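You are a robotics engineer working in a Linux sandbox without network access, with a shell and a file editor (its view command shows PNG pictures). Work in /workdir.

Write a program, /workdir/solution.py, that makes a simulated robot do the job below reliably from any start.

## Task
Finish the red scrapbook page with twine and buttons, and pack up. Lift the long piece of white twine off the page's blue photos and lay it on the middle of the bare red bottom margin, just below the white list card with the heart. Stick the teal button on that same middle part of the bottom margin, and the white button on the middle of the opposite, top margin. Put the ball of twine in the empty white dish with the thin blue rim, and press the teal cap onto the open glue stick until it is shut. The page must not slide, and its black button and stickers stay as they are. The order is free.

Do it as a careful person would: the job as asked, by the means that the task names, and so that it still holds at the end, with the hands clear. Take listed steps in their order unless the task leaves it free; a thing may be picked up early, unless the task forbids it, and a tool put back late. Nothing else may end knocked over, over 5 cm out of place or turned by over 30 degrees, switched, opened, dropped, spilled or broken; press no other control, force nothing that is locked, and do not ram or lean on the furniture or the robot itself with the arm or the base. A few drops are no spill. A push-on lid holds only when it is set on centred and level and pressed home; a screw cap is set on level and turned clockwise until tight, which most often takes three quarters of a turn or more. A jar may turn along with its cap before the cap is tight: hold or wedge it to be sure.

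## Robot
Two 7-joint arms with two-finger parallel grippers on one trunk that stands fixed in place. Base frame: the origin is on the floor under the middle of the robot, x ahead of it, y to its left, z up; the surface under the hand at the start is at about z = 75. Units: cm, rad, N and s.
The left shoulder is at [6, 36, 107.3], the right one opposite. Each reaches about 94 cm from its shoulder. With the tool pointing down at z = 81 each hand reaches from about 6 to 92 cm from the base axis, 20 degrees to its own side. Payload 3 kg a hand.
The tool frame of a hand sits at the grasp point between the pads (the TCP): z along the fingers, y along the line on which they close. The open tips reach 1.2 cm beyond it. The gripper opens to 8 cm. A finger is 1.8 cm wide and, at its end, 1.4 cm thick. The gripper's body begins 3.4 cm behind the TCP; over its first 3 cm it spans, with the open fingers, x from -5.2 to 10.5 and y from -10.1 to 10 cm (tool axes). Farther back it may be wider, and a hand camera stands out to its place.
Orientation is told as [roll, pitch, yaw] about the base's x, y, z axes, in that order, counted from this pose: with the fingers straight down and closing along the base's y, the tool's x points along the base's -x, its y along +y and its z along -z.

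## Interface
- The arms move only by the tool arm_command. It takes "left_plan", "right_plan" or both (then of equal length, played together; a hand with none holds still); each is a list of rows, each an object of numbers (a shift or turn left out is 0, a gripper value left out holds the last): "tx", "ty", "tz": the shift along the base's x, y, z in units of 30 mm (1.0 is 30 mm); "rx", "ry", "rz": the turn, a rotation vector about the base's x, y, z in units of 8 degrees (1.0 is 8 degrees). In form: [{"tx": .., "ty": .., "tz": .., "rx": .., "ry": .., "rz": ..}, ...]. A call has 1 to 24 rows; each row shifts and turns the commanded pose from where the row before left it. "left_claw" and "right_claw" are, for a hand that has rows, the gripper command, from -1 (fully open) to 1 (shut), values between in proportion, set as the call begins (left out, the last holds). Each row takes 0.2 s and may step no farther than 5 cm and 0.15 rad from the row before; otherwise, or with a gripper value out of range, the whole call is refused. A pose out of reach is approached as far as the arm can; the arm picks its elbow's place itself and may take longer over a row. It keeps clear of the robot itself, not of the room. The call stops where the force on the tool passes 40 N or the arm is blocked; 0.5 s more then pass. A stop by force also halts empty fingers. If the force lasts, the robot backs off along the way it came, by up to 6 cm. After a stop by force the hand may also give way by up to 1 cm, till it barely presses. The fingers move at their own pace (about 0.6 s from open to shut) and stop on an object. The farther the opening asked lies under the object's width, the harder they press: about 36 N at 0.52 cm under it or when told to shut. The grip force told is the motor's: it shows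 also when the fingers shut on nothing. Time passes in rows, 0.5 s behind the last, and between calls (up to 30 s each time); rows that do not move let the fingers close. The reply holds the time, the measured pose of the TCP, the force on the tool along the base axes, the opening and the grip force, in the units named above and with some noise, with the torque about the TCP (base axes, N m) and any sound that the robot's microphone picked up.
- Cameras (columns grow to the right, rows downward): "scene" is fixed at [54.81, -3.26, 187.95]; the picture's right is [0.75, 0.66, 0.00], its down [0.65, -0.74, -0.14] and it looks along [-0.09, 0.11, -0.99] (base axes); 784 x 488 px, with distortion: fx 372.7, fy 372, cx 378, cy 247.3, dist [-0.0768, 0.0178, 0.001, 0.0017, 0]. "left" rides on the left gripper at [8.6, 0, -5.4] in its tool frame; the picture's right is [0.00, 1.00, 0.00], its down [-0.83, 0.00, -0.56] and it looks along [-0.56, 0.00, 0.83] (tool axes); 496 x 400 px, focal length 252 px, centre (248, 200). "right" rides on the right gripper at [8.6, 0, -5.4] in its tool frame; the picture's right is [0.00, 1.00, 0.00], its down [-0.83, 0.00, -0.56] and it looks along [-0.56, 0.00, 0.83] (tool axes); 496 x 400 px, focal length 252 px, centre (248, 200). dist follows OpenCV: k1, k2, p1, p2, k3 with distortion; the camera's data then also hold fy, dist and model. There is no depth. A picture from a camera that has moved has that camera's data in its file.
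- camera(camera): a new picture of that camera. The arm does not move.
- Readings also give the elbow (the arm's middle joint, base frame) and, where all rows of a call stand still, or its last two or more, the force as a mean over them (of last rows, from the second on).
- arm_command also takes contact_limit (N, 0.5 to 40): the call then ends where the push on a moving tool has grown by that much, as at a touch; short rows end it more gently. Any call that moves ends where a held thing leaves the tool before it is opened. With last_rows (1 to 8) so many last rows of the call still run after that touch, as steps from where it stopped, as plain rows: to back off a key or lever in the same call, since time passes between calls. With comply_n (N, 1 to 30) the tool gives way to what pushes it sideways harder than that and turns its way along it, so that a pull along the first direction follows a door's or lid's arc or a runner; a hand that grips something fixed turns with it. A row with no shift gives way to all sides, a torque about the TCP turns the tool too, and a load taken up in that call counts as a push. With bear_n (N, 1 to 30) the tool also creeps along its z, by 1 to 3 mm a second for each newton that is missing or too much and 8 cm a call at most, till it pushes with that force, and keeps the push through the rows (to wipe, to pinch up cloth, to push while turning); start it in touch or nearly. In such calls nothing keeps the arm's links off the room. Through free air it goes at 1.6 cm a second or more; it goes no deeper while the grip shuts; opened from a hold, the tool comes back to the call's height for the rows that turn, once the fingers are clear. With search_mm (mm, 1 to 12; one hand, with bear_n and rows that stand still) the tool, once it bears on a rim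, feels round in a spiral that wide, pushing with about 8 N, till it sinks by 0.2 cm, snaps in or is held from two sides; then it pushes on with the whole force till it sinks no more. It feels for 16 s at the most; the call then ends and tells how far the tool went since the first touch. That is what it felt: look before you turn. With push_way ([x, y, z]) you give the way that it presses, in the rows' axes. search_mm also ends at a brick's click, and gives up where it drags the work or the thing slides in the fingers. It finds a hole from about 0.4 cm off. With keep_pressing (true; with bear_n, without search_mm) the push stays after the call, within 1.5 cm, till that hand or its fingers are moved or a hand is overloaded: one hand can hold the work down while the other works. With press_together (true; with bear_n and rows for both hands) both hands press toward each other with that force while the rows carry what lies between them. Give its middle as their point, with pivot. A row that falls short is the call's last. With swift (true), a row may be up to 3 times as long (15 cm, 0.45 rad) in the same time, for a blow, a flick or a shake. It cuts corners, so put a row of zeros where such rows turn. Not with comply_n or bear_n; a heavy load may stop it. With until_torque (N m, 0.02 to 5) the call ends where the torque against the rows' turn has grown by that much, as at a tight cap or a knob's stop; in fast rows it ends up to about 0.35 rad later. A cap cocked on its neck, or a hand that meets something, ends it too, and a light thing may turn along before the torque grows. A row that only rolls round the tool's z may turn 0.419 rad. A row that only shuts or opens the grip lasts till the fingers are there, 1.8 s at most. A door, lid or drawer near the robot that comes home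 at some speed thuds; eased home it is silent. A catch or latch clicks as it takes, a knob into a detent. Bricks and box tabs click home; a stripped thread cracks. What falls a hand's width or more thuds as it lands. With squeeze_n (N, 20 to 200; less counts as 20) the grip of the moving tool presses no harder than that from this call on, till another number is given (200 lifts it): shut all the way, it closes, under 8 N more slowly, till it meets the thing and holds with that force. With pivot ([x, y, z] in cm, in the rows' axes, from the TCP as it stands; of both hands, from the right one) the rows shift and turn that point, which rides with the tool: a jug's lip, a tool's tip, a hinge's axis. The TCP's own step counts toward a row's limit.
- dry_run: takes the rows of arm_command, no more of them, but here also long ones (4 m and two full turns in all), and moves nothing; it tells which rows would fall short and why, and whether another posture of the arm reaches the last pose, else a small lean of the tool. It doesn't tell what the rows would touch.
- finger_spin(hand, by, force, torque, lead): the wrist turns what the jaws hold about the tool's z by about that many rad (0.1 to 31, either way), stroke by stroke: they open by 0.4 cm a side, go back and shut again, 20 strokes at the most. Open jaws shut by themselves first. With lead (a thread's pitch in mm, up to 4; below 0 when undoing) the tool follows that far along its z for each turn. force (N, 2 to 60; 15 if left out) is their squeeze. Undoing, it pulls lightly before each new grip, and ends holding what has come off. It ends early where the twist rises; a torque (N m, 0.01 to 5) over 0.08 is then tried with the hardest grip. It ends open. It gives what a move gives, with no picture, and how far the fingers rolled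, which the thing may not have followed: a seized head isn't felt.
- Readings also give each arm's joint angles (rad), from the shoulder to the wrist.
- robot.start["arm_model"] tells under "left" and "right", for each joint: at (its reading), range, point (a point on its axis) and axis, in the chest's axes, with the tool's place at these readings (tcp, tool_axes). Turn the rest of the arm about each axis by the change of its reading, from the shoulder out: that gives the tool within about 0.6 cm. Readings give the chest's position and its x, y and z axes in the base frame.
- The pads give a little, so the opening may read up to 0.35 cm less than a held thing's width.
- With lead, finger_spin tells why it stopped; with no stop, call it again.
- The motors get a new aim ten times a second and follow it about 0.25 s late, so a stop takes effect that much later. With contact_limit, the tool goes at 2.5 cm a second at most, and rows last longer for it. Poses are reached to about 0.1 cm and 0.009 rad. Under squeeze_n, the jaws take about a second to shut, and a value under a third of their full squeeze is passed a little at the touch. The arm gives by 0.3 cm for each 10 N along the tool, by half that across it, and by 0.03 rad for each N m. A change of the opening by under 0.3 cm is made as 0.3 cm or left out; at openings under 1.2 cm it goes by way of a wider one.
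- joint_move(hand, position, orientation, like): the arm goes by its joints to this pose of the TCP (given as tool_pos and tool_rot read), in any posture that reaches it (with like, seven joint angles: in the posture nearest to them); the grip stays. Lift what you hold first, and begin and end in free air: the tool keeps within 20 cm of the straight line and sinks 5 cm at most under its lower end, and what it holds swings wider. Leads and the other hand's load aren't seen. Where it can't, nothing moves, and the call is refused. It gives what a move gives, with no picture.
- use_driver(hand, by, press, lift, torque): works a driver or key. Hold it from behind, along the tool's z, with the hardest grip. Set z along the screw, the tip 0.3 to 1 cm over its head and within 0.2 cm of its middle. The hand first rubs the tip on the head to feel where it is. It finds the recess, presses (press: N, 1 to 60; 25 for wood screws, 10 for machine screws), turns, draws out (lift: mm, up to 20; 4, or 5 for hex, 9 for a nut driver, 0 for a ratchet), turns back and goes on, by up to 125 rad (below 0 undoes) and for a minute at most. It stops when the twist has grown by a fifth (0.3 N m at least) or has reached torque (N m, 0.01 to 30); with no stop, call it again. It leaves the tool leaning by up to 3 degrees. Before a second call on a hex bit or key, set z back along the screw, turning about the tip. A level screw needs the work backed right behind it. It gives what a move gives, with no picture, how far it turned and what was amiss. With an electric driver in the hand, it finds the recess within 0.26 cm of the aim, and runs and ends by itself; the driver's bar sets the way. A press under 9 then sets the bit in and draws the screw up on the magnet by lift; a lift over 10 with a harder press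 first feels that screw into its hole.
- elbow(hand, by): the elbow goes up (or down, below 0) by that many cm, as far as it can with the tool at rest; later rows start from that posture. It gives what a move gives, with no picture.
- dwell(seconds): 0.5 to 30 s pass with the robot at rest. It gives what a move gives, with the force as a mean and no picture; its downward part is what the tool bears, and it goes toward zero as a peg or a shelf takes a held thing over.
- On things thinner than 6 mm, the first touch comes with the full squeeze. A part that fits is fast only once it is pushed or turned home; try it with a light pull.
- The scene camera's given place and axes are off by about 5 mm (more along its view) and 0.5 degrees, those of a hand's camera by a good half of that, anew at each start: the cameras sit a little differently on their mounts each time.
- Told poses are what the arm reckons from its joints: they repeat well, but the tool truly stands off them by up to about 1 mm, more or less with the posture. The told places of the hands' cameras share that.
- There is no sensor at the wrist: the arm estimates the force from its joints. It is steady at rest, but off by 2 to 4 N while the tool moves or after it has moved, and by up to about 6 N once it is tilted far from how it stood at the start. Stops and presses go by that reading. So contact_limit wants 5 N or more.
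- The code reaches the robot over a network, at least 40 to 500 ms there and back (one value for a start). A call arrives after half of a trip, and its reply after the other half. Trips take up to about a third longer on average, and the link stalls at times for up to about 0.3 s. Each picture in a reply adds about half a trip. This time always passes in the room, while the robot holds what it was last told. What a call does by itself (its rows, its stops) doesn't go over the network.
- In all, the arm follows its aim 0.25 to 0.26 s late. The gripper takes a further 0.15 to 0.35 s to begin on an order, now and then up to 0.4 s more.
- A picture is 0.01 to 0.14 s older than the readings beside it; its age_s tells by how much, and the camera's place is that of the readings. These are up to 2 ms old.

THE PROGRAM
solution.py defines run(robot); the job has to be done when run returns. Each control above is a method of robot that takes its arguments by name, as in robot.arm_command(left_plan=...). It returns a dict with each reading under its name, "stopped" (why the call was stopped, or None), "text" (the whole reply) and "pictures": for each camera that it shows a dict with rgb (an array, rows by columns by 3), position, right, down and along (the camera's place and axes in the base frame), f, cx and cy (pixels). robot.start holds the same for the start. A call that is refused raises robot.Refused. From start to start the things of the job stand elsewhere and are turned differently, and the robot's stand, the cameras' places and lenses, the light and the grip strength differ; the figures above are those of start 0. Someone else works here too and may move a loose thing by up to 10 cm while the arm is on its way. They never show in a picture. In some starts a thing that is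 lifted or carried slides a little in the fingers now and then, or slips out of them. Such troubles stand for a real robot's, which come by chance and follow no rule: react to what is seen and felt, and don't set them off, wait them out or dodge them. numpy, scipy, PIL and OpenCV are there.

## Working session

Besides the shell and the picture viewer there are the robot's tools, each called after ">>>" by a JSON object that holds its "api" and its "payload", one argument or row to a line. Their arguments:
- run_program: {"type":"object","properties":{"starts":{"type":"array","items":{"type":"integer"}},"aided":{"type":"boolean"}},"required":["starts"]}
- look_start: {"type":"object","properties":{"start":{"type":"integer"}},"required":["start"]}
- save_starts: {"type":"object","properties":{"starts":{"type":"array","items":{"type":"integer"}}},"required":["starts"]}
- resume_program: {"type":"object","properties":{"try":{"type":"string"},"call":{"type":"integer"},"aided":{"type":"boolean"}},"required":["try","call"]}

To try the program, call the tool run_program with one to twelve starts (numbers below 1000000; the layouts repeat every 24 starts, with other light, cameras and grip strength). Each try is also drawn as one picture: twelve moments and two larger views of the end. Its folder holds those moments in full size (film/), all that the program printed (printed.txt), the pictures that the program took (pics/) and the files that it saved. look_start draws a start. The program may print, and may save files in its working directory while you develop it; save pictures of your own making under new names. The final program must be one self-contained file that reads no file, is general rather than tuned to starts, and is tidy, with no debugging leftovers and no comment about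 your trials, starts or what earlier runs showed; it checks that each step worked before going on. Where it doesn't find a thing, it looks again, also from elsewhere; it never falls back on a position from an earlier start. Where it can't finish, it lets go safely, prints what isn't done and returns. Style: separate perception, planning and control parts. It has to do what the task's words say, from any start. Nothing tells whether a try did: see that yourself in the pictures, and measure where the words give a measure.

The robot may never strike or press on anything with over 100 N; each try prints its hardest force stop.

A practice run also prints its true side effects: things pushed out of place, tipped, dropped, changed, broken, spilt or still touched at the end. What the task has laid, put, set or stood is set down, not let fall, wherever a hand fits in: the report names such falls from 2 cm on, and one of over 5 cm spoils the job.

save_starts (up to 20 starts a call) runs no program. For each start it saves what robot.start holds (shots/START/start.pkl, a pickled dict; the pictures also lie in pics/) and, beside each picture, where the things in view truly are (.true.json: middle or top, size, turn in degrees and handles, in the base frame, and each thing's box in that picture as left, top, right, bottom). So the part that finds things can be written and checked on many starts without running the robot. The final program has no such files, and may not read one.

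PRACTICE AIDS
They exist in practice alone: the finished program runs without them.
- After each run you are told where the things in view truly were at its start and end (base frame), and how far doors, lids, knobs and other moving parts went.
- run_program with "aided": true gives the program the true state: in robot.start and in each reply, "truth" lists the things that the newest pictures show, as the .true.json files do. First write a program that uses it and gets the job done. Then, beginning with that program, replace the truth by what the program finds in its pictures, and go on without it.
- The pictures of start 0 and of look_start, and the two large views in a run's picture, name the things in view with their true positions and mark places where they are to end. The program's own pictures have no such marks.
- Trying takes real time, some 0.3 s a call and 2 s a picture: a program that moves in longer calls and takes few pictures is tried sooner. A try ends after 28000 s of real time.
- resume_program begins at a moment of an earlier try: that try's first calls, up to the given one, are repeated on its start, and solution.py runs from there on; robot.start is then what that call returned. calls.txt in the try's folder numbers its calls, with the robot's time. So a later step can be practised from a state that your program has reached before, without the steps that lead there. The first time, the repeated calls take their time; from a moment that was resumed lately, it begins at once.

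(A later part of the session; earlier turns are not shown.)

>>> {"api": "run_program", "payload": {
  "starts": [49,50,51,52,53,54,55,56,58,62,65,71],
  "aided": true
}}

```text
start 49: the program crashed; ended at 0 s after 0 calls; force stops 0; side effects: none; picture: runs/018_start49/film.png
truly, at the start (base frame, cm): long piece of twine middle [72.8, -18.0, 75.5]; page bottom margin top [61.8, -9.5, 75.0], turned -95.0 degrees; self-adhesive button middle [51.8, -29.2, 75.3], turned -123.0 degrees; page top margin top [87.5, -15.4, 75.0], turned -95.0 degrees; self-adhesive button middle [40.5, -1.6, 75.3], turned 165.0 degrees; ball of twine middle [47.7, 20.2, 78.3], turned 154.0 degrees; bead dish middle [44.1, 42.9, 76.2], turned 176.0 degrees; glue stick middle [38.2, -34.8, 79.1], turned -122.0 degrees; glue stick cap middle [47.0, -39.0, 76.7], turned -90.0 degrees; paper film frame middle [68.2, 20.6, 75.3], its own corners [[66.7, 21.2, 75.2], [67.1, 19.4, 75.2], [69.6, 20.1, 75.3], [69.2, 21.9, 75.3]], 100% lying open; round paper tag middle [67.7, 22.9, 75.3], its own corners [[65.7, 24.8, 75.2], [65.7, 20.8, 75.3], [69.7, 21.0, 75.4], [69.7, 25.1, 75.3]], 100% lying open; paper pennant middle [64.6, 21.7, 75.2], its own corners [[63.3, 21.7, 75.2], [63.3, 21.5, 75.2], [66.3, 20.5, 75.3], [65.4, 23.1, 75.2]], 100% lying open; paper camera middle [64.3, 21.2, 75.2], its own corners [[62.5, 23.4, 75.2], [61.4, 20.8, 75.2], [66.1, 19.0, 75.2], [67.2, 21.5, 75.3]], 100% lying open; paper clock face middle [64.5, 21.6, 75.1], its own corners [[63.1, 23.0, 75.1], [63.1, 20.1, 75.1], [66.0, 20.2, 75.2], [66.0, 23.1, 75.2]], 100% lying open; film strip paper middle [64.3, 19.0, 75.0], its own corners [[61.6, 19.8, 75.0], [62.7, 16.6, 75.0],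 [67.0, 18.1, 75.0], [66.0, 21.4, 75.0]], 100% lying open; white tape roll middle [64.4, 26.8, 75.7], turned -90.0 degrees
truly, at the end (base frame, cm): long piece of twine middle [72.8, -18.0, 75.5]; page bottom margin top [61.8, -9.5, 75.0], turned -95.0 degrees; self-adhesive button middle [51.8, -29.2, 75.3], turned -123.0 degrees; page top margin top [87.5, -15.4, 75.0], turned -95.0 degrees; self-adhesive button middle [40.5, -1.6, 75.3], turned 165.0 degrees; ball of twine middle [47.7, 20.2, 78.3], turned 154.0 degrees; bead dish middle [44.1, 42.9, 76.2], turned 176.0 degrees; glue stick middle [38.2, -34.8, 79.1], turned -122.0 degrees; glue stick cap middle [47.0, -39.0, 76.7], turned -90.0 degrees; paper film frame middle [68.2, 20.6, 75.3], its own corners [[66.7, 21.2, 75.2], [67.1, 19.4, 75.2], [69.6, 20.1, 75.3], [69.2, 21.9, 75.3]], 100% lying open; round paper tag middle [67.7, 22.9, 75.3], its own corners [[65.7, 24.8, 75.2], [65.7, 20.8, 75.3], [69.7, 21.0, 75.4], [69.7, 25.1, 75.3]], 100% lying open; paper pennant middle [64.6, 21.7, 75.2], its own corners [[63.3, 21.7, 75.2], [63.3, 21.5, 75.2], [66.3, 20.5, 75.3], [65.4, 23.1, 75.2]], 100% lying open; paper camera middle [64.3, 21.2, 75.2], its own corners [[62.5, 23.4, 75.2], [61.4, 20.8, 75.2], [66.1, 19.0, 75.2], [67.2, 21.5, 75.3]], 100% lying open; paper clock face middle [64.5, 21.6, 75.1], its own corners [[63.1, 23.0, 75.1], [63.1, 20.1, 75.1], [66.0, 20.2, 75.2], [66.0, 23.1, 75.2]], 100% lying open; film strip paper middle [64.3, 19.0, 75.0], its own corners [[61.6, 19.8, 75.0], [62.7, 16.6, 75.0], [67.0, 18.1, 75.0], [66.0, 21.4, 75.0]], 100% lying open; white tape roll middle [64.4, 26.8, 75.7], turned -90.0 degrees
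Traceback (most recent call last):
  File "solution.py", line 6, in run
    def run(robot): dev_run.run(robot,tweak)
                    ~~~~~~~~~~~^^^^^^^^^^^^^
  File "/workdir/dev_run.py", line 59, in run
    if tweak: tweak(layout(robot),spy)
              ~~~~~^^^^^^^^^^^^^^^^^^^
  File "solution.py", line 5, in tweak
    B.PINCH_FROM_END,B.LAY_RUN,B.LAY_TURN=V[n]; spy.f.write(f'variant {V[n]}\n')
                                          ~^^^
KeyError: None

start 50: the program crashed; ended at 0 s after 0 calls; force stops 0; side effects: none; picture: runs/018_start50/film.png
truly, at the start (base frame, cm): long piece of twine middle [67.8, -3.1, 75.5]; page bottom margin top [56.8, 5.4, 75.0], turned -95.0 degrees; self-adhesive button middle [44.4, -1.7, 75.3], turned 169.0 degrees; page top margin top [82.5, -0.4, 75.0], turned -95.0 degrees; self-adhesive button middle [30.7, 19.9, 75.3], turned -40.0 degrees; ball of twine middle [27.7, 33.1, 78.3], turned 144.0 degrees; bead dish middle [42.3, 24.2, 76.2], turned -158.0 degrees; glue stick middle [30.8, -16.6, 79.1], turned -4.0 degrees; self-adhesive button middle [67.0, -28.5, 75.3], turned -90.0 degrees; self-adhesive button middle [67.5, -33.5, 75.3], turned -65.0 degrees; self-adhesive button middle [62.1, 7.5, 75.4], turned -70.0 degrees; glue stick cap middle [42.0, -24.0, 76.7], turned -90.0 degrees; film strip paper middle [59.3, 33.9, 75.0], its own corners [[56.6, 34.8, 75.0], [57.7, 31.6, 75.0], [62.0, 33.1, 75.0], [61.0, 36.3, 75.0]], 100% lying open; short piece of twine middle [64.1, 8.7, 75.3]; paper camera middle [59.3, 36.2, 75.2], its own corners [[57.5, 38.4, 75.2], [56.4, 35.8, 75.2], [61.1, 33.9, 75.2], [62.2, 36.5, 75.3]], 100% lying open; right wall lamp head middle [96.7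, -36.0, 122.3], turned to 0.0 degrees (shut -35.0, open 35.0)
truly, at the end (base frame, cm): long piece of twine middle [67.8, -3.1, 75.5]; page bottom margin top [56.8, 5.4, 75.0], turned -95.0 degrees; self-adhesive button middle [44.4, -1.7, 75.3], turned 169.0 degrees; page top margin top [82.5, -0.4, 75.0], turned -95.0 degrees; self-adhesive button middle [30.7, 19.9, 75.3], turned -40.0 degrees; ball of twine middle [27.7, 33.1, 78.3], turned 144.0 degrees; bead dish middle [42.3, 24.2, 76.2], turned -158.0 degrees; glue stick middle [30.8, -16.6, 79.1], turned -4.0 degrees; self-adhesive button middle [67.0, -28.5, 75.3], turned -90.0 degrees; self-adhesive button middle [67.5, -33.5, 75.3], turned -65.0 degrees; self-adhesive button middle [62.1, 7.5, 75.4], turned -70.0 degrees; glue stick cap middle [42.0, -24.0, 76.7], turned -90.0 degrees; film strip paper middle [59.3, 33.9, 75.0], its own corners [[56.6, 34.8, 75.0], [57.7, 31.6, 75.0], [62.0, 33.1, 75.0], [61.0, 36.3, 75.0]], 100% lying open; short piece of twine middle [64.1, 8.7, 75.3]; paper camera middle [59.3, 36.2, 75.2], its own corners [[57.5, 38.4, 75.2], [56.4, 35.8, 75.2], [61.1, 33.9, 75.2], [62.2, 36.5, 75.3]], 100% lying open; right wall lamp head middle [96.7, -36.0, 122.3], turned to 0.0 degrees (shut -35.0, open 35.0)
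truly, parts that move: right wall lamp head turns from -35 (shut) to 35 (open) degrees: 0 at the start, 0 to 0 on the way, 0 at the end
Traceback (most recent call last):
  File "solution.py", line 6, in run
    def run(robot): dev_run.run(robot,tweak)
                    ~~~~~~~~~~~^^^^^^^^^^^^^
  File "/workdir/dev_run.py", line 59, in run
    if tweak: tweak(layout(robot),spy)
              ~~~~~^^^^^^^^^^^^^^^^^^^
  File "solution.py", line 5, in tweak
    B.PINCH_FROM_END,B.LAY_RUN,B.LAY_TURN=V[n]; spy.f.write(f'variant {V[n]}\n')
                                          ~^^^
KeyError: None

start 51: the program crashed; ended at 0 s after 0 calls; force stops 0; side effects: none; picture: runs/018_start51/film.png
truly, at the start (base frame, cm): long piece of twine middle [67.8, -3.0, 75.5]; page bottom margin top [56.8, 5.5, 75.0], turned -95.0 degrees; self-adhesive button middle [45.2, 5.5, 75.3], turned 134.0 degrees; page top margin top [82.5, -0.4, 75.0], turned -95.0 degrees; self-adhesive button middle [40.0, 8.0, 75.3], turned -90.0 degrees; ball of twine middle [41.1, 29.1, 78.3], turned -41.0 degrees; bead dish middle [26.7, 16.8, 76.2], turned 86.0 degrees; glue stick middle [45.2, -14.7, 79.1], turned -53.0 degrees; glue stick cap middle [42.0, -24.0, 76.7], turned -90.0 degrees; self-adhesive button middle [67.0, -28.5, 75.3], turned -90.0 degrees; self-adhesive button middle [67.5, -33.5, 75.3], turned -65.0 degrees; film strip paper middle [59.3, 34.0, 75.0], its own corners [[56.6, 34.8, 75.0], [57.7, 31.6, 75.0], [62.0, 33.1, 75.0], [61.0, 36.4, 75.0]], 100% lying open; paper camera middle [59.3, 36.2, 75.2], its own corners [[57.5, 38.4, 75.2], [56.4, 35.8, 75.2], [61.1, 34.0, 75.2], [62.2, 36.5, 75.3]], 100% lying open; paper pennant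 middle [59.6, 36.7, 75.2], its own corners [[58.3, 36.7, 75.2], [58.3, 36.5, 75.2], [61.3, 35.5, 75.3], [60.4, 38.1, 75.2]], 100% lying open; paper clock face middle [59.5, 36.6, 75.1], its own corners [[58.1, 38.0, 75.1], [58.1, 35.1, 75.1], [61.0, 35.2, 75.2], [61.0, 38.1, 75.2]], 100% lying open; paper film frame middle [63.2, 35.6, 75.3], its own corners [[61.7, 36.2, 75.2], [62.1, 34.4, 75.2], [64.6, 35.1, 75.3], [64.2, 36.9, 75.3]], 100% lying open
truly, at the end (base frame, cm): long piece of twine middle [67.8, -3.0, 75.5]; page bottom margin top [56.8, 5.5, 75.0], turned -95.0 degrees; self-adhesive button middle [45.2, 5.5, 75.3], turned 134.0 degrees; page top margin top [82.5, -0.4, 75.0], turned -95.0 degrees; self-adhesive button middle [40.0, 8.0, 75.3], turned -90.0 degrees; ball of twine middle [41.1, 29.1, 78.3], turned -41.0 degrees; bead dish middle [26.7, 16.8, 76.2], turned 86.0 degrees; glue stick middle [45.2, -14.7, 79.1], turned -53.0 degrees; glue stick cap middle [42.0, -24.0, 76.7], turned -90.0 degrees; self-adhesive button middle [67.0, -28.5, 75.3], turned -90.0 degrees; self-adhesive button middle [67.5, -33.5, 75.3], turned -65.0 degrees; film strip paper middle [59.3, 34.0, 75.0], its own corners [[56.6, 34.8, 75.0], [57.7, 31.6, 75.0], [62.0, 33.1, 75.0], [61.0, 36.4, 75.0]], 100% lying open; paper camera middle [59.3, 36.2, 75.2], its own corners [[57.5, 38.4, 75.2], [56.4, 35.8, 75.2], [61.1, 34.0, 75.2], [62.2, 36.5, 75.3]], 100% lying open; paper pennant middle [59.6, 36.7, 75.2], its own corners [[58.3, 36.7, 75.2], [58.3, 36.5, 75.2], [61.3, 35.5, 75.3], [60.4, 38.1, 75.2]], 100% lying open; paper clock face middle [59.5, 36.6, 75.1], its own corners [[58.1, 38.0, 75.1], [58.1, 35.1, 75.1], [61.0, 35.2, 75.2], [61.0, 38.1, 75.2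]], 100% lying open; paper film frame middle [63.2, 35.6, 75.3], its own corners [[61.7, 36.2, 75.2], [62.1, 34.4, 75.2], [64.6, 35.1, 75.3], [64.2, 36.9, 75.3]], 100% lying open
Traceback (most recent call last):
  File "solution.py", line 6, in run
    def run(robot): dev_run.run(robot,tweak)
                    ~~~~~~~~~~~^^^^^^^^^^^^^
  File "/workdir/dev_run.py", line 59, in run
    if tweak: tweak(layout(robot),spy)
              ~~~~~^^^^^^^^^^^^^^^^^^^
  File "solution.py", line 5, in tweak
    B.PINCH_FROM_END,B.LAY_RUN,B.LAY_TURN=V[n]; spy.f.write(f'variant {V[n]}\n')
                                          ~^^^
KeyError: None

start 52: the program crashed; ended at 0 s after 0 calls; force stops 0; side effects: none; picture: runs/018_start52/film.png
truly, at the start (base frame, cm): long piece of twine middle [67.8, -3.1, 75.5]; page bottom margin top [56.8, 5.4, 75.0], turned -95.0 degrees; self-adhesive button middle [47.5, -4.8, 75.3], turned -95.0 degrees; page top margin top [82.5, -0.4, 75.0], turned -95.0 degrees; self-adhesive button middle [36.3, 11.3, 75.3], turned 114.0 degrees; ball of twine middle [35.3, 23.5, 78.3], turned -88.0 degrees; bead dish middle [43.6, 51.4, 76.2], turned 109.0 degrees; glue stick middle [33.6, -18.9, 79.1], turned -55.0 degrees; glue stick cap middle [42.0, -24.0, 76.7], turned -90.0 degrees; self-adhesive button middle [67.0, -28.5, 75.3], turned -90.0 degrees; paper camera middle [59.3, 36.2, 75.2], its own corners [[57.5, 38.4, 75.2], [56.4, 35.8, 75.2], [61.1, 33.9, 75.2], [62.2, 36.5, 75.3]], 100% lying open; paper pennant middle [59.6, 36.7, 75.2], its own corners [[58.3, 36.7, 75.2], [58.3, 36.5, 75.2], [61.4, 35.5, 75.3], [60.4, 38.1, 75.2]], 100% lying open; paper clock face middle [59.5, 36.6, 75.1],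 its own corners [[58.1, 37.9, 75.1], [58.1, 35.1, 75.1], [61.0, 35.2, 75.2], [61.0, 38.1, 75.2]], 100% lying open; film strip paper middle [59.3, 33.9, 75.0], its own corners [[56.6, 34.8, 75.0], [57.7, 31.6, 75.0], [62.0, 33.1, 75.0], [61.0, 36.3, 75.0]], 100% lying open; small paper flag middle [57.4, 39.3, 75.2], its own corners [[57.0, 39.0, 75.2], [57.0, 38.9, 75.2], [57.8, 38.6, 75.2], [57.7, 40.7, 75.2]], 100% lying open; paper film frame middle [63.2, 35.6, 75.3], its own corners [[61.7, 36.1, 75.2], [62.1, 34.4, 75.2], [64.6, 35.1, 75.3], [64.2, 36.9, 75.3]], 100% lying open
truly, at the end (base frame, cm): long piece of twine middle [67.8, -3.1, 75.5]; page bottom margin top [56.8, 5.4, 75.0], turned -95.0 degrees; self-adhesive button middle [47.5, -4.8, 75.3], turned -95.0 degrees; page top margin top [82.5, -0.4, 75.0], turned -95.0 degrees; self-adhesive button middle [36.3, 11.3, 75.3], turned 114.0 degrees; ball of twine middle [35.3, 23.5, 78.3], turned -88.0 degrees; bead dish middle [43.6, 51.4, 76.2], turned 109.0 degrees; glue stick middle [33.6, -18.9, 79.1], turned -55.0 degrees; glue stick cap middle [42.0, -24.0, 76.7], turned -90.0 degrees; self-adhesive button middle [67.0, -28.5, 75.3], turned -90.0 degrees; paper camera middle [59.3, 36.2, 75.2], its own corners [[57.5, 38.4, 75.2], [56.4, 35.8, 75.2], [61.1, 33.9, 75.2], [62.2, 36.5, 75.3]], 100% lying open; paper pennant middle [59.6, 36.7, 75.2], its own corners [[58.3, 36.7, 75.2], [58.3, 36.5, 75.2], [61.4, 35.5, 75.3], [60.4, 38.1, 75.2]], 100% lying open; paper clock face middle [59.5, 36.6, 75.1], its own corners [[58.1, 37.9, 75.1], [58.1, 35.1, 75.1], [61.0, 35.2, 75.2], [61.0, 38.1, 75.2]], 100% lying open; film strip paper middle [59.3, 33.9, 75.0], its own corners [[56.6, 34.8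, 75.0], [57.7, 31.6, 75.0], [62.0, 33.1, 75.0], [61.0, 36.3, 75.0]], 100% lying open; small paper flag middle [57.4, 39.3, 75.2], its own corners [[57.0, 39.0, 75.2], [57.0, 38.9, 75.2], [57.8, 38.6, 75.2], [57.7, 40.7, 75.2]], 100% lying open; paper film frame middle [63.2, 35.6, 75.3], its own corners [[61.7, 36.1, 75.2], [62.1, 34.4, 75.2], [64.6, 35.1, 75.3], [64.2, 36.9, 75.3]], 100% lying open
Traceback (most recent call last):
  File "solution.py", line 6, in run
    def run(robot): dev_run.run(robot,tweak)
                    ~~~~~~~~~~~^^^^^^^^^^^^^
  File "/workdir/dev_run.py", line 59, in run
    if tweak: tweak(layout(robot),spy)
              ~~~~~^^^^^^^^^^^^^^^^^^^
  File "solution.py", line 5, in tweak
    B.PINCH_FROM_END,B.LAY_RUN,B.LAY_TURN=V[n]; spy.f.write(f'variant {V[n]}\n')
                                          ~^^^
KeyError: None

start 53: the program crashed; ended at 0 s after 0 calls; force stops 0; side effects: none; picture: runs/018_start53/film.png
truly, at the start (base frame, cm): long piece of twine middle [67.8, -3.1, 75.5]; page bottom margin top [56.8, 5.4, 75.0], turned -95.0 degrees; self-adhesive button middle [47.5, -20.2, 75.3], turned 172.0 degrees; page top margin top [82.5, -0.4, 75.0], turned -95.0 degrees; self-adhesive button middle [33.9, 16.7, 75.3], turned -69.0 degrees; ball of twine middle [26.8, 5.1, 78.3], turned -146.0 degrees; bead dish middle [38.7, 46.1, 76.2], turned -39.0 degrees; glue stick middle [33.7, -16.8, 79.1], turned 33.0 degrees; glue stick cap middle [42.0, -24.0, 76.7], turned -90.0 degrees; self-adhesive button middle [67.0, -28.5, 75.3], turned -90.0 degrees; self-adhesive button middle [67.5, -33.5, 75.3], turned -65.0 degrees; brown tape roll middle [68.7, 28.6, 75.3], turned -90.0 degrees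; film strip paper middle [59.3, 33.9, 75.0], its own corners [[56.6, 34.8, 75.0], [57.7, 31.6, 75.0], [62.0, 33.1, 75.0], [61.0, 36.3, 75.0]], 100% lying open; short piece of twine middle [64.1, 8.7, 75.3]; self-adhesive button middle [62.1, 7.5, 75.4], turned -70.0 degrees; ticket booth sticker middle [68.3, -8.1, 75.6], turned -90.0 degrees
truly, at the end (base frame, cm): long piece of twine middle [67.8, -3.1, 75.5]; page bottom margin top [56.8, 5.4, 75.0], turned -95.0 degrees; self-adhesive button middle [47.5, -20.2, 75.3], turned 172.0 degrees; page top margin top [82.5, -0.4, 75.0], turned -95.0 degrees; self-adhesive button middle [33.9, 16.7, 75.3], turned -69.0 degrees; ball of twine middle [26.8, 5.1, 78.3], turned -146.0 degrees; bead dish middle [38.7, 46.1, 76.2], turned -39.0 degrees; glue stick middle [33.7, -16.8, 79.1], turned 33.0 degrees; glue stick cap middle [42.0, -24.0, 76.7], turned -90.0 degrees; self-adhesive button middle [67.0, -28.5, 75.3], turned -90.0 degrees; self-adhesive button middle [67.5, -33.5, 75.3], turned -65.0 degrees; brown tape roll middle [68.7, 28.6, 75.3], turned -90.0 degrees; film strip paper middle [59.3, 33.9, 75.0], its own corners [[56.6, 34.8, 75.0], [57.7, 31.6, 75.0], [62.0, 33.1, 75.0], [61.0, 36.3, 75.0]], 100% lying open; short piece of twine middle [64.1, 8.7, 75.3]; self-adhesive button middle [62.1, 7.5, 75.4], turned -70.0 degrees; ticket booth sticker middle [68.3, -8.1, 75.6], turned -90.0 degrees
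Traceback (most recent call last):
  File "solution.py", line 6, in run
    def run(robot): dev_run.run(robot,tweak)
                    ~~~~~~~~~~~^^^^^^^^^^^^^
  File "/workdir/dev_run.py", line 59, in run
    if tweak: tweak(layout(robot),spy)
              ~~~~~^^^^^^^^^^^^^^^^^^^
  File "solution.py", line 5, in tweak
    B.PINCH_FROM_END,B.LAY_RUN,B.LAY_TURN=V[n]; spy.f.write(f'variant {V[n]}\n')
                                          ~^^^
KeyError: None

start 54: the program crashed; ended at 0 s after 0 calls; force stops 0; side effects: none; picture: runs/018_start54/film.png
truly, at the start (base frame, cm): long piece of twine middle [67.8, -3.1, 75.5]; page bottom margin top [56.8, 5.4, 75.0], turned -95.0 degrees; self-adhesive button middle [46.4, 3.8, 75.3], turned -143.0 degrees; page top margin top [82.5, -0.4, 75.0], turned -95.0 degrees; self-adhesive button middle [41.3, 10.5, 75.3], turned -101.0 degrees; ball of twine middle [46.2, 38.4, 78.3], turned 71.0 degrees; bead dish middle [33.5, 53.7, 76.2], turned -157.0 degrees; glue stick middle [35.6, -16.3, 79.1], turned 0.0 degrees; film strip paper middle [59.3, 33.9, 75.0], its own corners [[56.6, 34.8, 75.0], [57.7, 31.6, 75.0], [62.0, 33.1, 75.0], [61.0, 36.3, 75.0]], 100% lying open; paper camera middle [59.3, 36.2, 75.2], its own corners [[57.5, 38.4, 75.2], [56.4, 35.8, 75.2], [61.1, 33.9, 75.2], [62.2, 36.5, 75.3]], 100% lying open; paper pennant middle [59.6, 36.7, 75.2], its own corners [[58.3, 36.7, 75.2], [58.3, 36.5, 75.2], [61.4, 35.5, 75.3], [60.4, 38.1, 75.2]], 100% lying open; paper clock face middle [59.5, 36.6, 75.1], its own corners [[58.1, 37.9, 75.1], [58.1, 35.1, 75.1], [61.0, 35.2, 75.2], [61.0, 38.1, 75.2]], 100% lying open; paper film frame middle [63.2, 35.6, 75.3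], its own corners [[61.7, 36.1, 75.2], [62.1, 34.4, 75.2], [64.6, 35.1, 75.3], [64.2, 36.9, 75.3]], 100% lying open; round paper tag middle [62.7, 37.9, 75.3], its own corners [[60.8, 39.8, 75.2], [60.7, 35.8, 75.3], [64.7, 36.0, 75.4], [64.7, 40.1, 75.3]], 100% lying open; brown tape roll middle [68.7, 28.6, 75.3], turned -90.0 degrees; black paper offcut middle [56.6, 38.6, 75.0], its own corners [[52.5, 39.2, 75.0], [55.8, 35.1, 75.0], [60.4, 37.5, 75.0], [57.6, 42.7, 75.0]], 100% lying open
truly, at the end (base frame, cm): long piece of twine middle [67.8, -3.1, 75.5]; page bottom margin top [56.8, 5.4, 75.0], turned -95.0 degrees; self-adhesive button middle [46.4, 3.8, 75.3], turned -143.0 degrees; page top margin top [82.5, -0.4, 75.0], turned -95.0 degrees; self-adhesive button middle [41.3, 10.5, 75.3], turned -101.0 degrees; ball of twine middle [46.2, 38.4, 78.3], turned 71.0 degrees; bead dish middle [33.5, 53.7, 76.2], turned -157.0 degrees; glue stick middle [35.6, -16.3, 79.1], turned 0.0 degrees; film strip paper middle [59.3, 33.9, 75.0], its own corners [[56.6, 34.8, 75.0], [57.7, 31.6, 75.0], [62.0, 33.1, 75.0], [61.0, 36.3, 75.0]], 100% lying open; paper camera middle [59.3, 36.2, 75.2], its own corners [[57.5, 38.4, 75.2], [56.4, 35.8, 75.2], [61.1, 33.9, 75.2], [62.2, 36.5, 75.3]], 100% lying open; paper pennant middle [59.6, 36.7, 75.2], its own corners [[58.3, 36.7, 75.2], [58.3, 36.5, 75.2], [61.4, 35.5, 75.3], [60.4, 38.1, 75.2]], 100% lying open; paper clock face middle [59.5, 36.6, 75.1], its own corners [[58.1, 37.9, 75.1], [58.1, 35.1, 75.1], [61.0, 35.2, 75.2], [61.0, 38.1, 75.2]], 100% lying open; paper film frame middle [63.2, 35.6, 75.3], its own corners [[61.7, 36.1, 75.2], [62.1, 34.4, 75.2], [64.6, 35.1, 75.3], [64.2, 36.9, 75.3]],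 100% lying open; round paper tag middle [62.7, 37.9, 75.3], its own corners [[60.8, 39.8, 75.2], [60.7, 35.8, 75.3], [64.7, 36.0, 75.4], [64.7, 40.1, 75.3]], 100% lying open; brown tape roll middle [68.7, 28.6, 75.3], turned -90.0 degrees; black paper offcut middle [56.6, 38.6, 75.0], its own corners [[52.5, 39.2, 75.0], [55.8, 35.1, 75.0], [60.4, 37.5, 75.0], [57.6, 42.7, 75.0]], 100% lying open
Traceback (most recent call last):
  File "solution.py", line 6, in run
    def run(robot): dev_run.run(robot,tweak)
                    ~~~~~~~~~~~^^^^^^^^^^^^^
  File "/workdir/dev_run.py", line 59, in run
    if tweak: tweak(layout(robot),spy)
              ~~~~~^^^^^^^^^^^^^^^^^^^
  File "solution.py", line 5, in tweak
    B.PINCH_FROM_END,B.LAY_RUN,B.LAY_TURN=V[n]; spy.f.write(f'variant {V[n]}\n')
                                          ~^^^
KeyError: None

start 55: the program crashed; ended at 0 s after 0 calls; force stops 0; side effects: none; picture: runs/018_start55/film.png
truly, at the start (base frame, cm): long piece of twine middle [67.8, -3.0, 75.5]; page bottom margin top [56.8, 5.5, 75.0], turned -95.0 degrees; self-adhesive button middle [43.4, -2.7, 75.3], turned -130.0 degrees; page top margin top [82.5, -0.4, 75.0], turned -95.0 degrees; self-adhesive button middle [26.4, -0.5, 75.3], turned -175.0 degrees; ball of twine middle [31.1, 9.4, 78.3], turned -116.0 degrees; bead dish middle [33.5, 41.1, 76.2], turned 156.0 degrees; glue stick middle [45.4, -14.9, 79.1], turned -48.0 degrees; glue stick cap middle [42.0, -24.0, 76.7], turned -90.0 degrees; film strip paper middle [59.3, 34.0, 75.0], its own corners [[56.6, 34.8, 75.0], [57.7, 31.6, 75.0], [62.0, 33.1, 75.0], [61.0, 36.4, 75.0]], 100% lying open; self-adhesive button middle [62.1, 7.5, 75.4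], turned -70.0 degrees; short piece of twine middle [64.1, 8.7, 75.3]; brown tape roll middle [68.7, 28.6, 75.3], turned -90.0 degrees; paper camera middle [59.3, 36.2, 75.2], its own corners [[57.5, 38.4, 75.2], [56.4, 35.8, 75.2], [61.1, 34.0, 75.2], [62.2, 36.5, 75.3]], 100% lying open; paper pennant middle [59.6, 36.7, 75.2], its own corners [[58.3, 36.7, 75.2], [58.3, 36.5, 75.2], [61.3, 35.5, 75.3], [60.4, 38.1, 75.2]], 100% lying open; paper film frame middle [63.2, 35.6, 75.3], its own corners [[61.7, 36.2, 75.2], [62.1, 34.4, 75.2], [64.6, 35.1, 75.3], [64.2, 36.9, 75.3]], 100% lying open
truly, at the end (base frame, cm): long piece of twine middle [67.8, -3.0, 75.5]; page bottom margin top [56.8, 5.5, 75.0], turned -95.0 degrees; self-adhesive button middle [43.4, -2.7, 75.3], turned -130.0 degrees; page top margin top [82.5, -0.4, 75.0], turned -95.0 degrees; self-adhesive button middle [26.4, -0.5, 75.3], turned -175.0 degrees; ball of twine middle [31.1, 9.4, 78.3], turned -116.0 degrees; bead dish middle [33.5, 41.1, 76.2], turned 156.0 degrees; glue stick middle [45.4, -14.9, 79.1], turned -48.0 degrees; glue stick cap middle [42.0, -24.0, 76.7], turned -90.0 degrees; film strip paper middle [59.3, 34.0, 75.0], its own corners [[56.6, 34.8, 75.0], [57.7, 31.6, 75.0], [62.0, 33.1, 75.0], [61.0, 36.4, 75.0]], 100% lying open; self-adhesive button middle [62.1, 7.5, 75.4], turned -70.0 degrees; short piece of twine middle [64.1, 8.7, 75.3]; brown tape roll middle [68.7, 28.6, 75.3], turned -90.0 degrees; paper camera middle [59.3, 36.2, 75.2], its own corners [[57.5, 38.4, 75.2], [56.4, 35.8, 75.2], [61.1, 34.0, 75.2], [62.2, 36.5, 75.3]], 100% lying open; paper pennant middle [59.6, 36.7, 75.2], its own corners [[58.3, 36.7, 75.2], [58.3, 36.5, 75.2], [61.3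, 35.5, 75.3], [60.4, 38.1, 75.2]], 100% lying open; paper film frame middle [63.2, 35.6, 75.3], its own corners [[61.7, 36.2, 75.2], [62.1, 34.4, 75.2], [64.6, 35.1, 75.3], [64.2, 36.9, 75.3]], 100% lying open
Traceback (most recent call last):
  File "solution.py", line 6, in run
    def run(robot): dev_run.run(robot,tweak)
                    ~~~~~~~~~~~^^^^^^^^^^^^^
  File "/workdir/dev_run.py", line 59, in run
    if tweak: tweak(layout(robot),spy)
              ~~~~~^^^^^^^^^^^^^^^^^^^
  File "solution.py", line 5, in tweak
    B.PINCH_FROM_END,B.LAY_RUN,B.LAY_TURN=V[n]; spy.f.write(f'variant {V[n]}\n')
                                          ~^^^
KeyError: None

start 56: the program crashed; ended at 0 s after 0 calls; force stops 0; side effects: none; picture: runs/018_start56/film.png
truly, at the start (base frame, cm): long piece of twine middle [72.8, -3.1, 75.5]; page bottom margin top [61.8, 5.4, 75.0], turned -95.0 degrees; self-adhesive button middle [50.1, -3.8, 75.3], turned -58.0 degrees; page top margin top [87.5, -0.4, 75.0], turned -95.0 degrees; self-adhesive button middle [44.5, 3.6, 75.3], turned 65.0 degrees; ball of twine middle [35.5, 17.2, 78.3], turned -139.0 degrees; bead dish middle [40.0, 48.7, 76.2], turned 134.0 degrees; glue stick middle [42.0, -18.3, 79.1], turned -30.0 degrees; film strip paper middle [64.3, 33.9, 75.0], its own corners [[61.6, 34.8, 75.0], [62.7, 31.6, 75.0], [67.0, 33.1, 75.0], [66.0, 36.3, 75.0]], 100% lying open; black paper offcut middle [61.6, 38.6, 75.0], its own corners [[57.5, 39.2, 75.0], [60.8, 35.1, 75.0], [65.4, 37.5, 75.0], [62.6, 42.7, 75.0]], 100% lying open; paper camera middle [64.3, 36.2, 75.2], its own corners [[62.5, 38.4, 75.2], [61.4, 35.8, 75.2], [66.1, 33.9, 75.2], [67.2, 36.5, 75.3]], 100%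 lying open; paper label middle [61.9, 40.8, 75.2], its own corners [[61.9, 42.2, 75.2], [61.4, 39.5, 75.2], [61.9, 39.3, 75.2], [62.4, 42.1, 75.2]], 100% lying open; glue stick cap middle [47.0, -24.0, 76.7], turned -90.0 degrees; seat ticket middle [64.2, 41.1, 75.2], its own corners [[63.0, 43.3, 75.2], [63.6, 38.6, 75.2], [65.2, 38.9, 75.2], [65.1, 43.6, 75.2]], 100% lying open; paper film frame middle [68.2, 35.6, 75.3], its own corners [[66.7, 36.1, 75.2], [67.1, 34.4, 75.2], [69.6, 35.1, 75.3], [69.2, 36.9, 75.3]], 100% lying open; white tape roll middle [64.5, 41.8, 75.7], turned -90.0 degrees
truly, at the end (base frame, cm): long piece of twine middle [72.8, -3.1, 75.5]; page bottom margin top [61.8, 5.4, 75.0], turned -95.0 degrees; self-adhesive button middle [50.1, -3.8, 75.3], turned -58.0 degrees; page top margin top [87.5, -0.4, 75.0], turned -95.0 degrees; self-adhesive button middle [44.5, 3.6, 75.3], turned 65.0 degrees; ball of twine middle [35.5, 17.2, 78.3], turned -139.0 degrees; bead dish middle [40.0, 48.7, 76.2], turned 134.0 degrees; glue stick middle [42.0, -18.3, 79.1], turned -30.0 degrees; film strip paper middle [64.3, 33.9, 75.0], its own corners [[61.6, 34.8, 75.0], [62.7, 31.6, 75.0], [67.0, 33.1, 75.0], [66.0, 36.3, 75.0]], 100% lying open; black paper offcut middle [61.6, 38.6, 75.0], its own corners [[57.5, 39.2, 75.0], [60.8, 35.1, 75.0], [65.4, 37.5, 75.0], [62.6, 42.7, 75.0]], 100% lying open; paper camera middle [64.3, 36.2, 75.2], its own corners [[62.5, 38.4, 75.2], [61.4, 35.8, 75.2], [66.1, 33.9, 75.2], [67.2, 36.5, 75.3]], 100% lying open; paper label middle [61.9, 40.8, 75.2], its own corners [[61.9, 42.2, 75.2], [61.4, 39.5, 75.2], [61.9, 39.3, 75.2], [62.4, 42.1, 75.2]], 100% lying open; glue stick cap middle [47.0, -24.0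, 76.7], turned -90.0 degrees; seat ticket middle [64.2, 41.1, 75.2], its own corners [[63.0, 43.3, 75.2], [63.6, 38.6, 75.2], [65.2, 38.9, 75.2], [65.1, 43.6, 75.2]], 100% lying open; paper film frame middle [68.2, 35.6, 75.3], its own corners [[66.7, 36.1, 75.2], [67.1, 34.4, 75.2], [69.6, 35.1, 75.3], [69.2, 36.9, 75.3]], 100% lying open; white tape roll middle [64.5, 41.8, 75.7], turned -90.0 degrees
Traceback (most recent call last):
  File "solution.py", line 6, in run
    def run(robot): dev_run.run(robot,tweak)
                    ~~~~~~~~~~~^^^^^^^^^^^^^
  File "/workdir/dev_run.py", line 59, in run
    if tweak: tweak(layout(robot),spy)
              ~~~~~^^^^^^^^^^^^^^^^^^^
  File "solution.py", line 5, in tweak
    B.PINCH_FROM_END,B.LAY_RUN,B.LAY_TURN=V[n]; spy.f.write(f'variant {V[n]}\n')
                                          ~^^^
KeyError: None

start 58: the program crashed; ended at 0 s after 0 calls; force stops 0; side effects: none; picture: runs/018_start58/film.png
truly, at the start (base frame, cm): long piece of twine middle [67.8, -3.1, 75.5]; page bottom margin top [56.8, 5.4, 75.0], turned -95.0 degrees; self-adhesive button middle [42.4, 5.8, 75.3], turned 21.0 degrees; page top margin top [82.5, -0.4, 75.0], turned -95.0 degrees; self-adhesive button middle [33.0, 7.6, 75.3], turned 45.0 degrees; ball of twine middle [27.2, 26.1, 78.3], turned 179.0 degrees; bead dish middle [43.5, 44.2, 76.2], turned -163.0 degrees; glue stick middle [38.4, -19.8, 79.1], turned 75.0 degrees; glue stick cap middle [42.0, -24.0, 76.7], turned -90.0 degrees; self-adhesive button middle [67.0, -28.5, 75.3], turned -90.0 degrees; self-adhesive button middle [67.5, -33.5, 75.3], turned -65.0 degrees; ticket booth sticker middle [68.3, -8.1, 75.6], turned -90.0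 degrees; film strip paper middle [59.3, 33.9, 75.0], its own corners [[56.6, 34.8, 75.0], [57.7, 31.6, 75.0], [62.0, 33.1, 75.0], [61.0, 36.3, 75.0]], 100% lying open; paper camera middle [59.3, 36.2, 75.2], its own corners [[57.5, 38.4, 75.2], [56.4, 35.8, 75.2], [61.1, 33.9, 75.2], [62.2, 36.5, 75.3]], 100% lying open; black paper offcut middle [56.6, 38.6, 75.0], its own corners [[52.5, 39.2, 75.0], [55.8, 35.1, 75.0], [60.4, 37.5, 75.0], [57.6, 42.7, 75.0]], 100% lying open; paper label middle [56.9, 40.8, 75.2], its own corners [[56.9, 42.2, 75.2], [56.4, 39.5, 75.2], [56.9, 39.3, 75.2], [57.4, 42.1, 75.2]], 100% lying open
truly, at the end (base frame, cm): long piece of twine middle [67.8, -3.1, 75.5]; page bottom margin top [56.8, 5.4, 75.0], turned -95.0 degrees; self-adhesive button middle [42.4, 5.8, 75.3], turned 21.0 degrees; page top margin top [82.5, -0.4, 75.0], turned -95.0 degrees; self-adhesive button middle [33.0, 7.6, 75.3], turned 45.0 degrees; ball of twine middle [27.2, 26.1, 78.3], turned 179.0 degrees; bead dish middle [43.5, 44.2, 76.2], turned -163.0 degrees; glue stick middle [38.4, -19.8, 79.1], turned 75.0 degrees; glue stick cap middle [42.0, -24.0, 76.7], turned -90.0 degrees; self-adhesive button middle [67.0, -28.5, 75.3], turned -90.0 degrees; self-adhesive button middle [67.5, -33.5, 75.3], turned -65.0 degrees; ticket booth sticker middle [68.3, -8.1, 75.6], turned -90.0 degrees; film strip paper middle [59.3, 33.9, 75.0], its own corners [[56.6, 34.8, 75.0], [57.7, 31.6, 75.0], [62.0, 33.1, 75.0], [61.0, 36.3, 75.0]], 100% lying open; paper camera middle [59.3, 36.2, 75.2], its own corners [[57.5, 38.4, 75.2], [56.4, 35.8, 75.2], [61.1, 33.9, 75.2], [62.2, 36.5, 75.3]], 100% lying open; black paper offcut middle [56.6, 38.6, 75.0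], its own corners [[52.5, 39.2, 75.0], [55.8, 35.1, 75.0], [60.4, 37.5, 75.0], [57.6, 42.7, 75.0]], 100% lying open; paper label middle [56.9, 40.8, 75.2], its own corners [[56.9, 42.2, 75.2], [56.4, 39.5, 75.2], [56.9, 39.3, 75.2], [57.4, 42.1, 75.2]], 100% lying open
Traceback (most recent call last):
  File "solution.py", line 6, in run
    def run(robot): dev_run.run(robot,tweak)
                    ~~~~~~~~~~~^^^^^^^^^^^^^
  File "/workdir/dev_run.py", line 59, in run
    if tweak: tweak(layout(robot),spy)
              ~~~~~^^^^^^^^^^^^^^^^^^^
  File "solution.py", line 5, in tweak
    B.PINCH_FROM_END,B.LAY_RUN,B.LAY_TURN=V[n]; spy.f.write(f'variant {V[n]}\n')
                                          ~^^^
KeyError: None

start 62: the program crashed; ended at 0 s after 0 calls; force stops 0; side effects: none; picture: runs/018_start62/film.png
truly, at the start (base frame, cm): long piece of twine middle [67.8, -3.0, 75.5]; page bottom margin top [56.8, 5.5, 75.0], turned -95.0 degrees; self-adhesive button middle [26.9, -17.4, 75.3], turned -139.0 degrees; page top margin top [82.5, -0.4, 75.0], turned -95.0 degrees; self-adhesive button middle [25.2, 2.6, 75.3], turned -3.0 degrees; ball of twine middle [37.3, 19.1, 78.3], turned -10.0 degrees; bead dish middle [43.9, 51.7, 76.2], turned 127.0 degrees; glue stick middle [38.3, -18.4, 79.1], turned 92.0 degrees; film strip paper middle [59.3, 34.0, 75.0], its own corners [[56.6, 34.8, 75.0], [57.7, 31.6, 75.0], [62.0, 33.1, 75.0], [61.0, 36.4, 75.0]], 100% lying open; brown tape roll middle [68.7, 28.6, 75.3], turned -90.0 degrees; paper camera middle [59.3, 36.2, 75.2], its own corners [[57.5, 38.4, 75.2], [56.4, 35.8, 75.2], [61.1, 34.0, 75.2], [62.2, 36.5, 75.3]], 100% lying open; paper film frame middle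 [63.2, 35.6, 75.3], its own corners [[61.7, 36.2, 75.2], [62.1, 34.4, 75.2], [64.6, 35.1, 75.3], [64.2, 36.9, 75.3]], 100% lying open; paper clock face middle [59.5, 36.6, 75.1], its own corners [[58.1, 38.0, 75.1], [58.1, 35.1, 75.1], [61.0, 35.2, 75.2], [61.0, 38.1, 75.2]], 100% lying open; paper pennant middle [59.6, 36.7, 75.2], its own corners [[58.3, 36.7, 75.2], [58.3, 36.5, 75.2], [61.3, 35.5, 75.3], [60.4, 38.1, 75.2]], 100% lying open; self-adhesive button middle [62.1, 7.5, 75.4], turned -70.0 degrees; short piece of twine middle [64.1, 8.7, 75.3]
truly, at the end (base frame, cm): long piece of twine middle [67.8, -3.0, 75.5]; page bottom margin top [56.8, 5.5, 75.0], turned -95.0 degrees; self-adhesive button middle [26.9, -17.4, 75.3], turned -139.0 degrees; page top margin top [82.5, -0.4, 75.0], turned -95.0 degrees; self-adhesive button middle [25.2, 2.6, 75.3], turned -3.0 degrees; ball of twine middle [37.3, 19.1, 78.3], turned -10.0 degrees; bead dish middle [43.9, 51.7, 76.2], turned 127.0 degrees; glue stick middle [38.3, -18.4, 79.1], turned 92.0 degrees; film strip paper middle [59.3, 34.0, 75.0], its own corners [[56.6, 34.8, 75.0], [57.7, 31.6, 75.0], [62.0, 33.1, 75.0], [61.0, 36.4, 75.0]], 100% lying open; brown tape roll middle [68.7, 28.6, 75.3], turned -90.0 degrees; paper camera middle [59.3, 36.2, 75.2], its own corners [[57.5, 38.4, 75.2], [56.4, 35.8, 75.2], [61.1, 34.0, 75.2], [62.2, 36.5, 75.3]], 100% lying open; paper film frame middle [63.2, 35.6, 75.3], its own corners [[61.7, 36.2, 75.2], [62.1, 34.4, 75.2], [64.6, 35.1, 75.3], [64.2, 36.9, 75.3]], 100% lying open; paper clock face middle [59.5, 36.6, 75.1], its own corners [[58.1, 38.0, 75.1], [58.1, 35.1, 75.1], [61.0, 35.2, 75.2], [61.0, 38.1, 75.2]], 100% lying open; paper pennant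 middle [59.6, 36.7, 75.2], its own corners [[58.3, 36.7, 75.2], [58.3, 36.5, 75.2], [61.3, 35.5, 75.3], [60.4, 38.1, 75.2]], 100% lying open; self-adhesive button middle [62.1, 7.5, 75.4], turned -70.0 degrees; short piece of twine middle [64.1, 8.7, 75.3]
Traceback (most recent call last):
  File "solution.py", line 6, in run
    def run(robot): dev_run.run(robot,tweak)
                    ~~~~~~~~~~~^^^^^^^^^^^^^
  File "/workdir/dev_run.py", line 59, in run
    if tweak: tweak(layout(robot),spy)
              ~~~~~^^^^^^^^^^^^^^^^^^^
  File "solution.py", line 5, in tweak
    B.PINCH_FROM_END,B.LAY_RUN,B.LAY_TURN=V[n]; spy.f.write(f'variant {V[n]}\n')
                                          ~^^^
KeyError: None

start 65: the program crashed; ended at 0 s after 0 calls; force stops 0; side effects: none; picture: runs/018_start65/film.png
truly, at the start (base frame, cm): long piece of twine middle [67.8, 1.9, 75.5]; page bottom margin top [56.8, 10.4, 75.0], turned -95.0 degrees; self-adhesive button middle [43.8, -8.4, 75.3], turned 58.0 degrees; page top margin top [82.5, 4.6, 75.0], turned -95.0 degrees; self-adhesive button middle [33.0, 11.7, 75.3], turned -47.0 degrees; ball of twine middle [40.7, 16.1, 78.3], turned -116.0 degrees; bead dish middle [34.6, 57.1, 76.2], turned 115.0 degrees; glue stick middle [35.1, -17.1, 79.1], turned 57.0 degrees; glue stick cap middle [42.0, -19.0, 76.7], turned -90.0 degrees; self-adhesive button middle [67.0, -23.5, 75.3], turned -90.0 degrees; brown tape roll middle [68.7, 33.6, 75.3], turned -90.0 degrees; short piece of twine middle [64.1, 13.7, 75.3]; self-adhesive button middle [67.5, -28.5, 75.3], turned -65.0 degrees; self-adhesive button middle [62.1, 12.5, 75.4], turned -70.0 degrees; ticket booth sticker middle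 [68.3, -3.1, 75.6], turned -90.0 degrees; film strip paper middle [59.3, 38.9, 75.0], its own corners [[56.6, 39.8, 75.0], [57.7, 36.6, 75.0], [62.0, 38.1, 75.0], [61.0, 41.3, 75.0]], 100% lying open
truly, at the end (base frame, cm): long piece of twine middle [67.8, 1.9, 75.5]; page bottom margin top [56.8, 10.4, 75.0], turned -95.0 degrees; self-adhesive button middle [43.8, -8.4, 75.3], turned 58.0 degrees; page top margin top [82.5, 4.6, 75.0], turned -95.0 degrees; self-adhesive button middle [33.0, 11.7, 75.3], turned -47.0 degrees; ball of twine middle [40.7, 16.1, 78.3], turned -116.0 degrees; bead dish middle [34.6, 57.1, 76.2], turned 115.0 degrees; glue stick middle [35.1, -17.1, 79.1], turned 57.0 degrees; glue stick cap middle [42.0, -19.0, 76.7], turned -90.0 degrees; self-adhesive button middle [67.0, -23.5, 75.3], turned -90.0 degrees; brown tape roll middle [68.7, 33.6, 75.3], turned -90.0 degrees; short piece of twine middle [64.1, 13.7, 75.3]; self-adhesive button middle [67.5, -28.5, 75.3], turned -65.0 degrees; self-adhesive button middle [62.1, 12.5, 75.4], turned -70.0 degrees; ticket booth sticker middle [68.3, -3.1, 75.6], turned -90.0 degrees; film strip paper middle [59.3, 38.9, 75.0], its own corners [[56.6, 39.8, 75.0], [57.7, 36.6, 75.0], [62.0, 38.1, 75.0], [61.0, 41.3, 75.0]], 100% lying open
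Traceback (most recent call last):
  File "solution.py", line 6, in run
    def run(robot): dev_run.run(robot,tweak)
                    ~~~~~~~~~~~^^^^^^^^^^^^^
  File "/workdir/dev_run.py", line 59, in run
    if tweak: tweak(layout(robot),spy)
              ~~~~~^^^^^^^^^^^^^^^^^^^
  File "solution.py", line 5, in tweak
    B.PINCH_FROM_END,B.LAY_RUN,B.LAY_TURN=V[n]; spy.f.write(f'variant {V[n]}\n')
                                          ~^^^
KeyError: None

start 71: the program crashed; ended at 0 s after 0 calls; force stops 0; side effects: none; picture: runs/018_start71/film.png
truly, at the start (base frame, cm): long piece of twine middle [67.8, -3.1, 75.5]; page bottom margin top [56.8, 5.4, 75.0], turned -95.0 degrees; self-adhesive button middle [45.2, -15.0, 75.3], turned -48.0 degrees; page top margin top [82.5, -0.4, 75.0], turned -95.0 degrees; self-adhesive button middle [26.2, -8.6, 75.3], turned -170.0 degrees; ball of twine middle [34.7, 15.6, 78.3], turned -123.0 degrees; bead dish middle [37.5, 48.0, 76.2], turned 90.0 degrees; glue stick middle [38.7, -17.9, 79.1], turned -61.0 degrees; self-adhesive button middle [67.0, -28.5, 75.3], turned -90.0 degrees; self-adhesive button middle [67.5, -33.5, 75.3], turned -65.0 degrees; glue stick cap middle [42.0, -24.0, 76.7], turned -90.0 degrees; card middle [76.0, -33.0, 75.0], turned -86.0 degrees; short piece of twine middle [64.1, 8.7, 75.3]; self-adhesive button middle [62.1, 7.5, 75.4], turned -70.0 degrees; brown tape roll middle [68.7, 28.6, 75.3], turned -90.0 degrees; ticket booth sticker middle [68.3, -8.1, 75.6], turned -90.0 degrees
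truly, at the end (base frame, cm): long piece of twine middle [67.8, -3.1, 75.5]; page bottom margin top [56.8, 5.4, 75.0], turned -95.0 degrees; self-adhesive button middle [45.2, -15.0, 75.3], turned -48.0 degrees; page top margin top [82.5, -0.4, 75.0], turned -95.0 degrees; self-adhesive button middle [26.2, -8.6, 75.3], turned -170.0 degrees; ball of twine middle [34.7, 15.6, 78.3], turned -123.0 degrees; bead dish middle [37.5, 48.0, 76.2], turned 90.0 degrees; glue stick middle [38.7, -17.9, 79.1], turned -61.0 degrees; self-adhesive button middle [67.0, -28.5, 75.3], turned -90.0 degrees; self-adhesive button middle [67.5, -33.5, 75.3], turned -65.0 degrees; glue stick cap middle [42.0, -24.0, 76.7], turned -90.0 degrees; card middle [76.0, -33.0, 75.0], turned -86.0 degrees; short piece of twine middle [64.1, 8.7, 75.3]; self-adhesive button middle [62.1, 7.5, 75.4], turned -70.0 degrees; brown tape roll middle [68.7, 28.6, 75.3], turned -90.0 degrees; ticket booth sticker middle [68.3, -8.1, 75.6], turned -90.0 degrees
Traceback (most recent call last):
  File "solution.py", line 6, in run
    def run(robot): dev_run.run(robot,tweak)
                    ~~~~~~~~~~~^^^^^^^^^^^^^
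  File "/workdir/dev_run.py", line 59, in run
    if tweak: tweak(layout(robot),spy)
              ~~~~~^^^^^^^^^^^^^^^^^^^
  File "solution.py", line 5, in tweak
    B.PINCH_FROM_END,B.LAY_RUN,B.LAY_TURN=V[n]; spy.f.write(f'variant {V[n]}\n')
                                          ~^^^
KeyError: None
```

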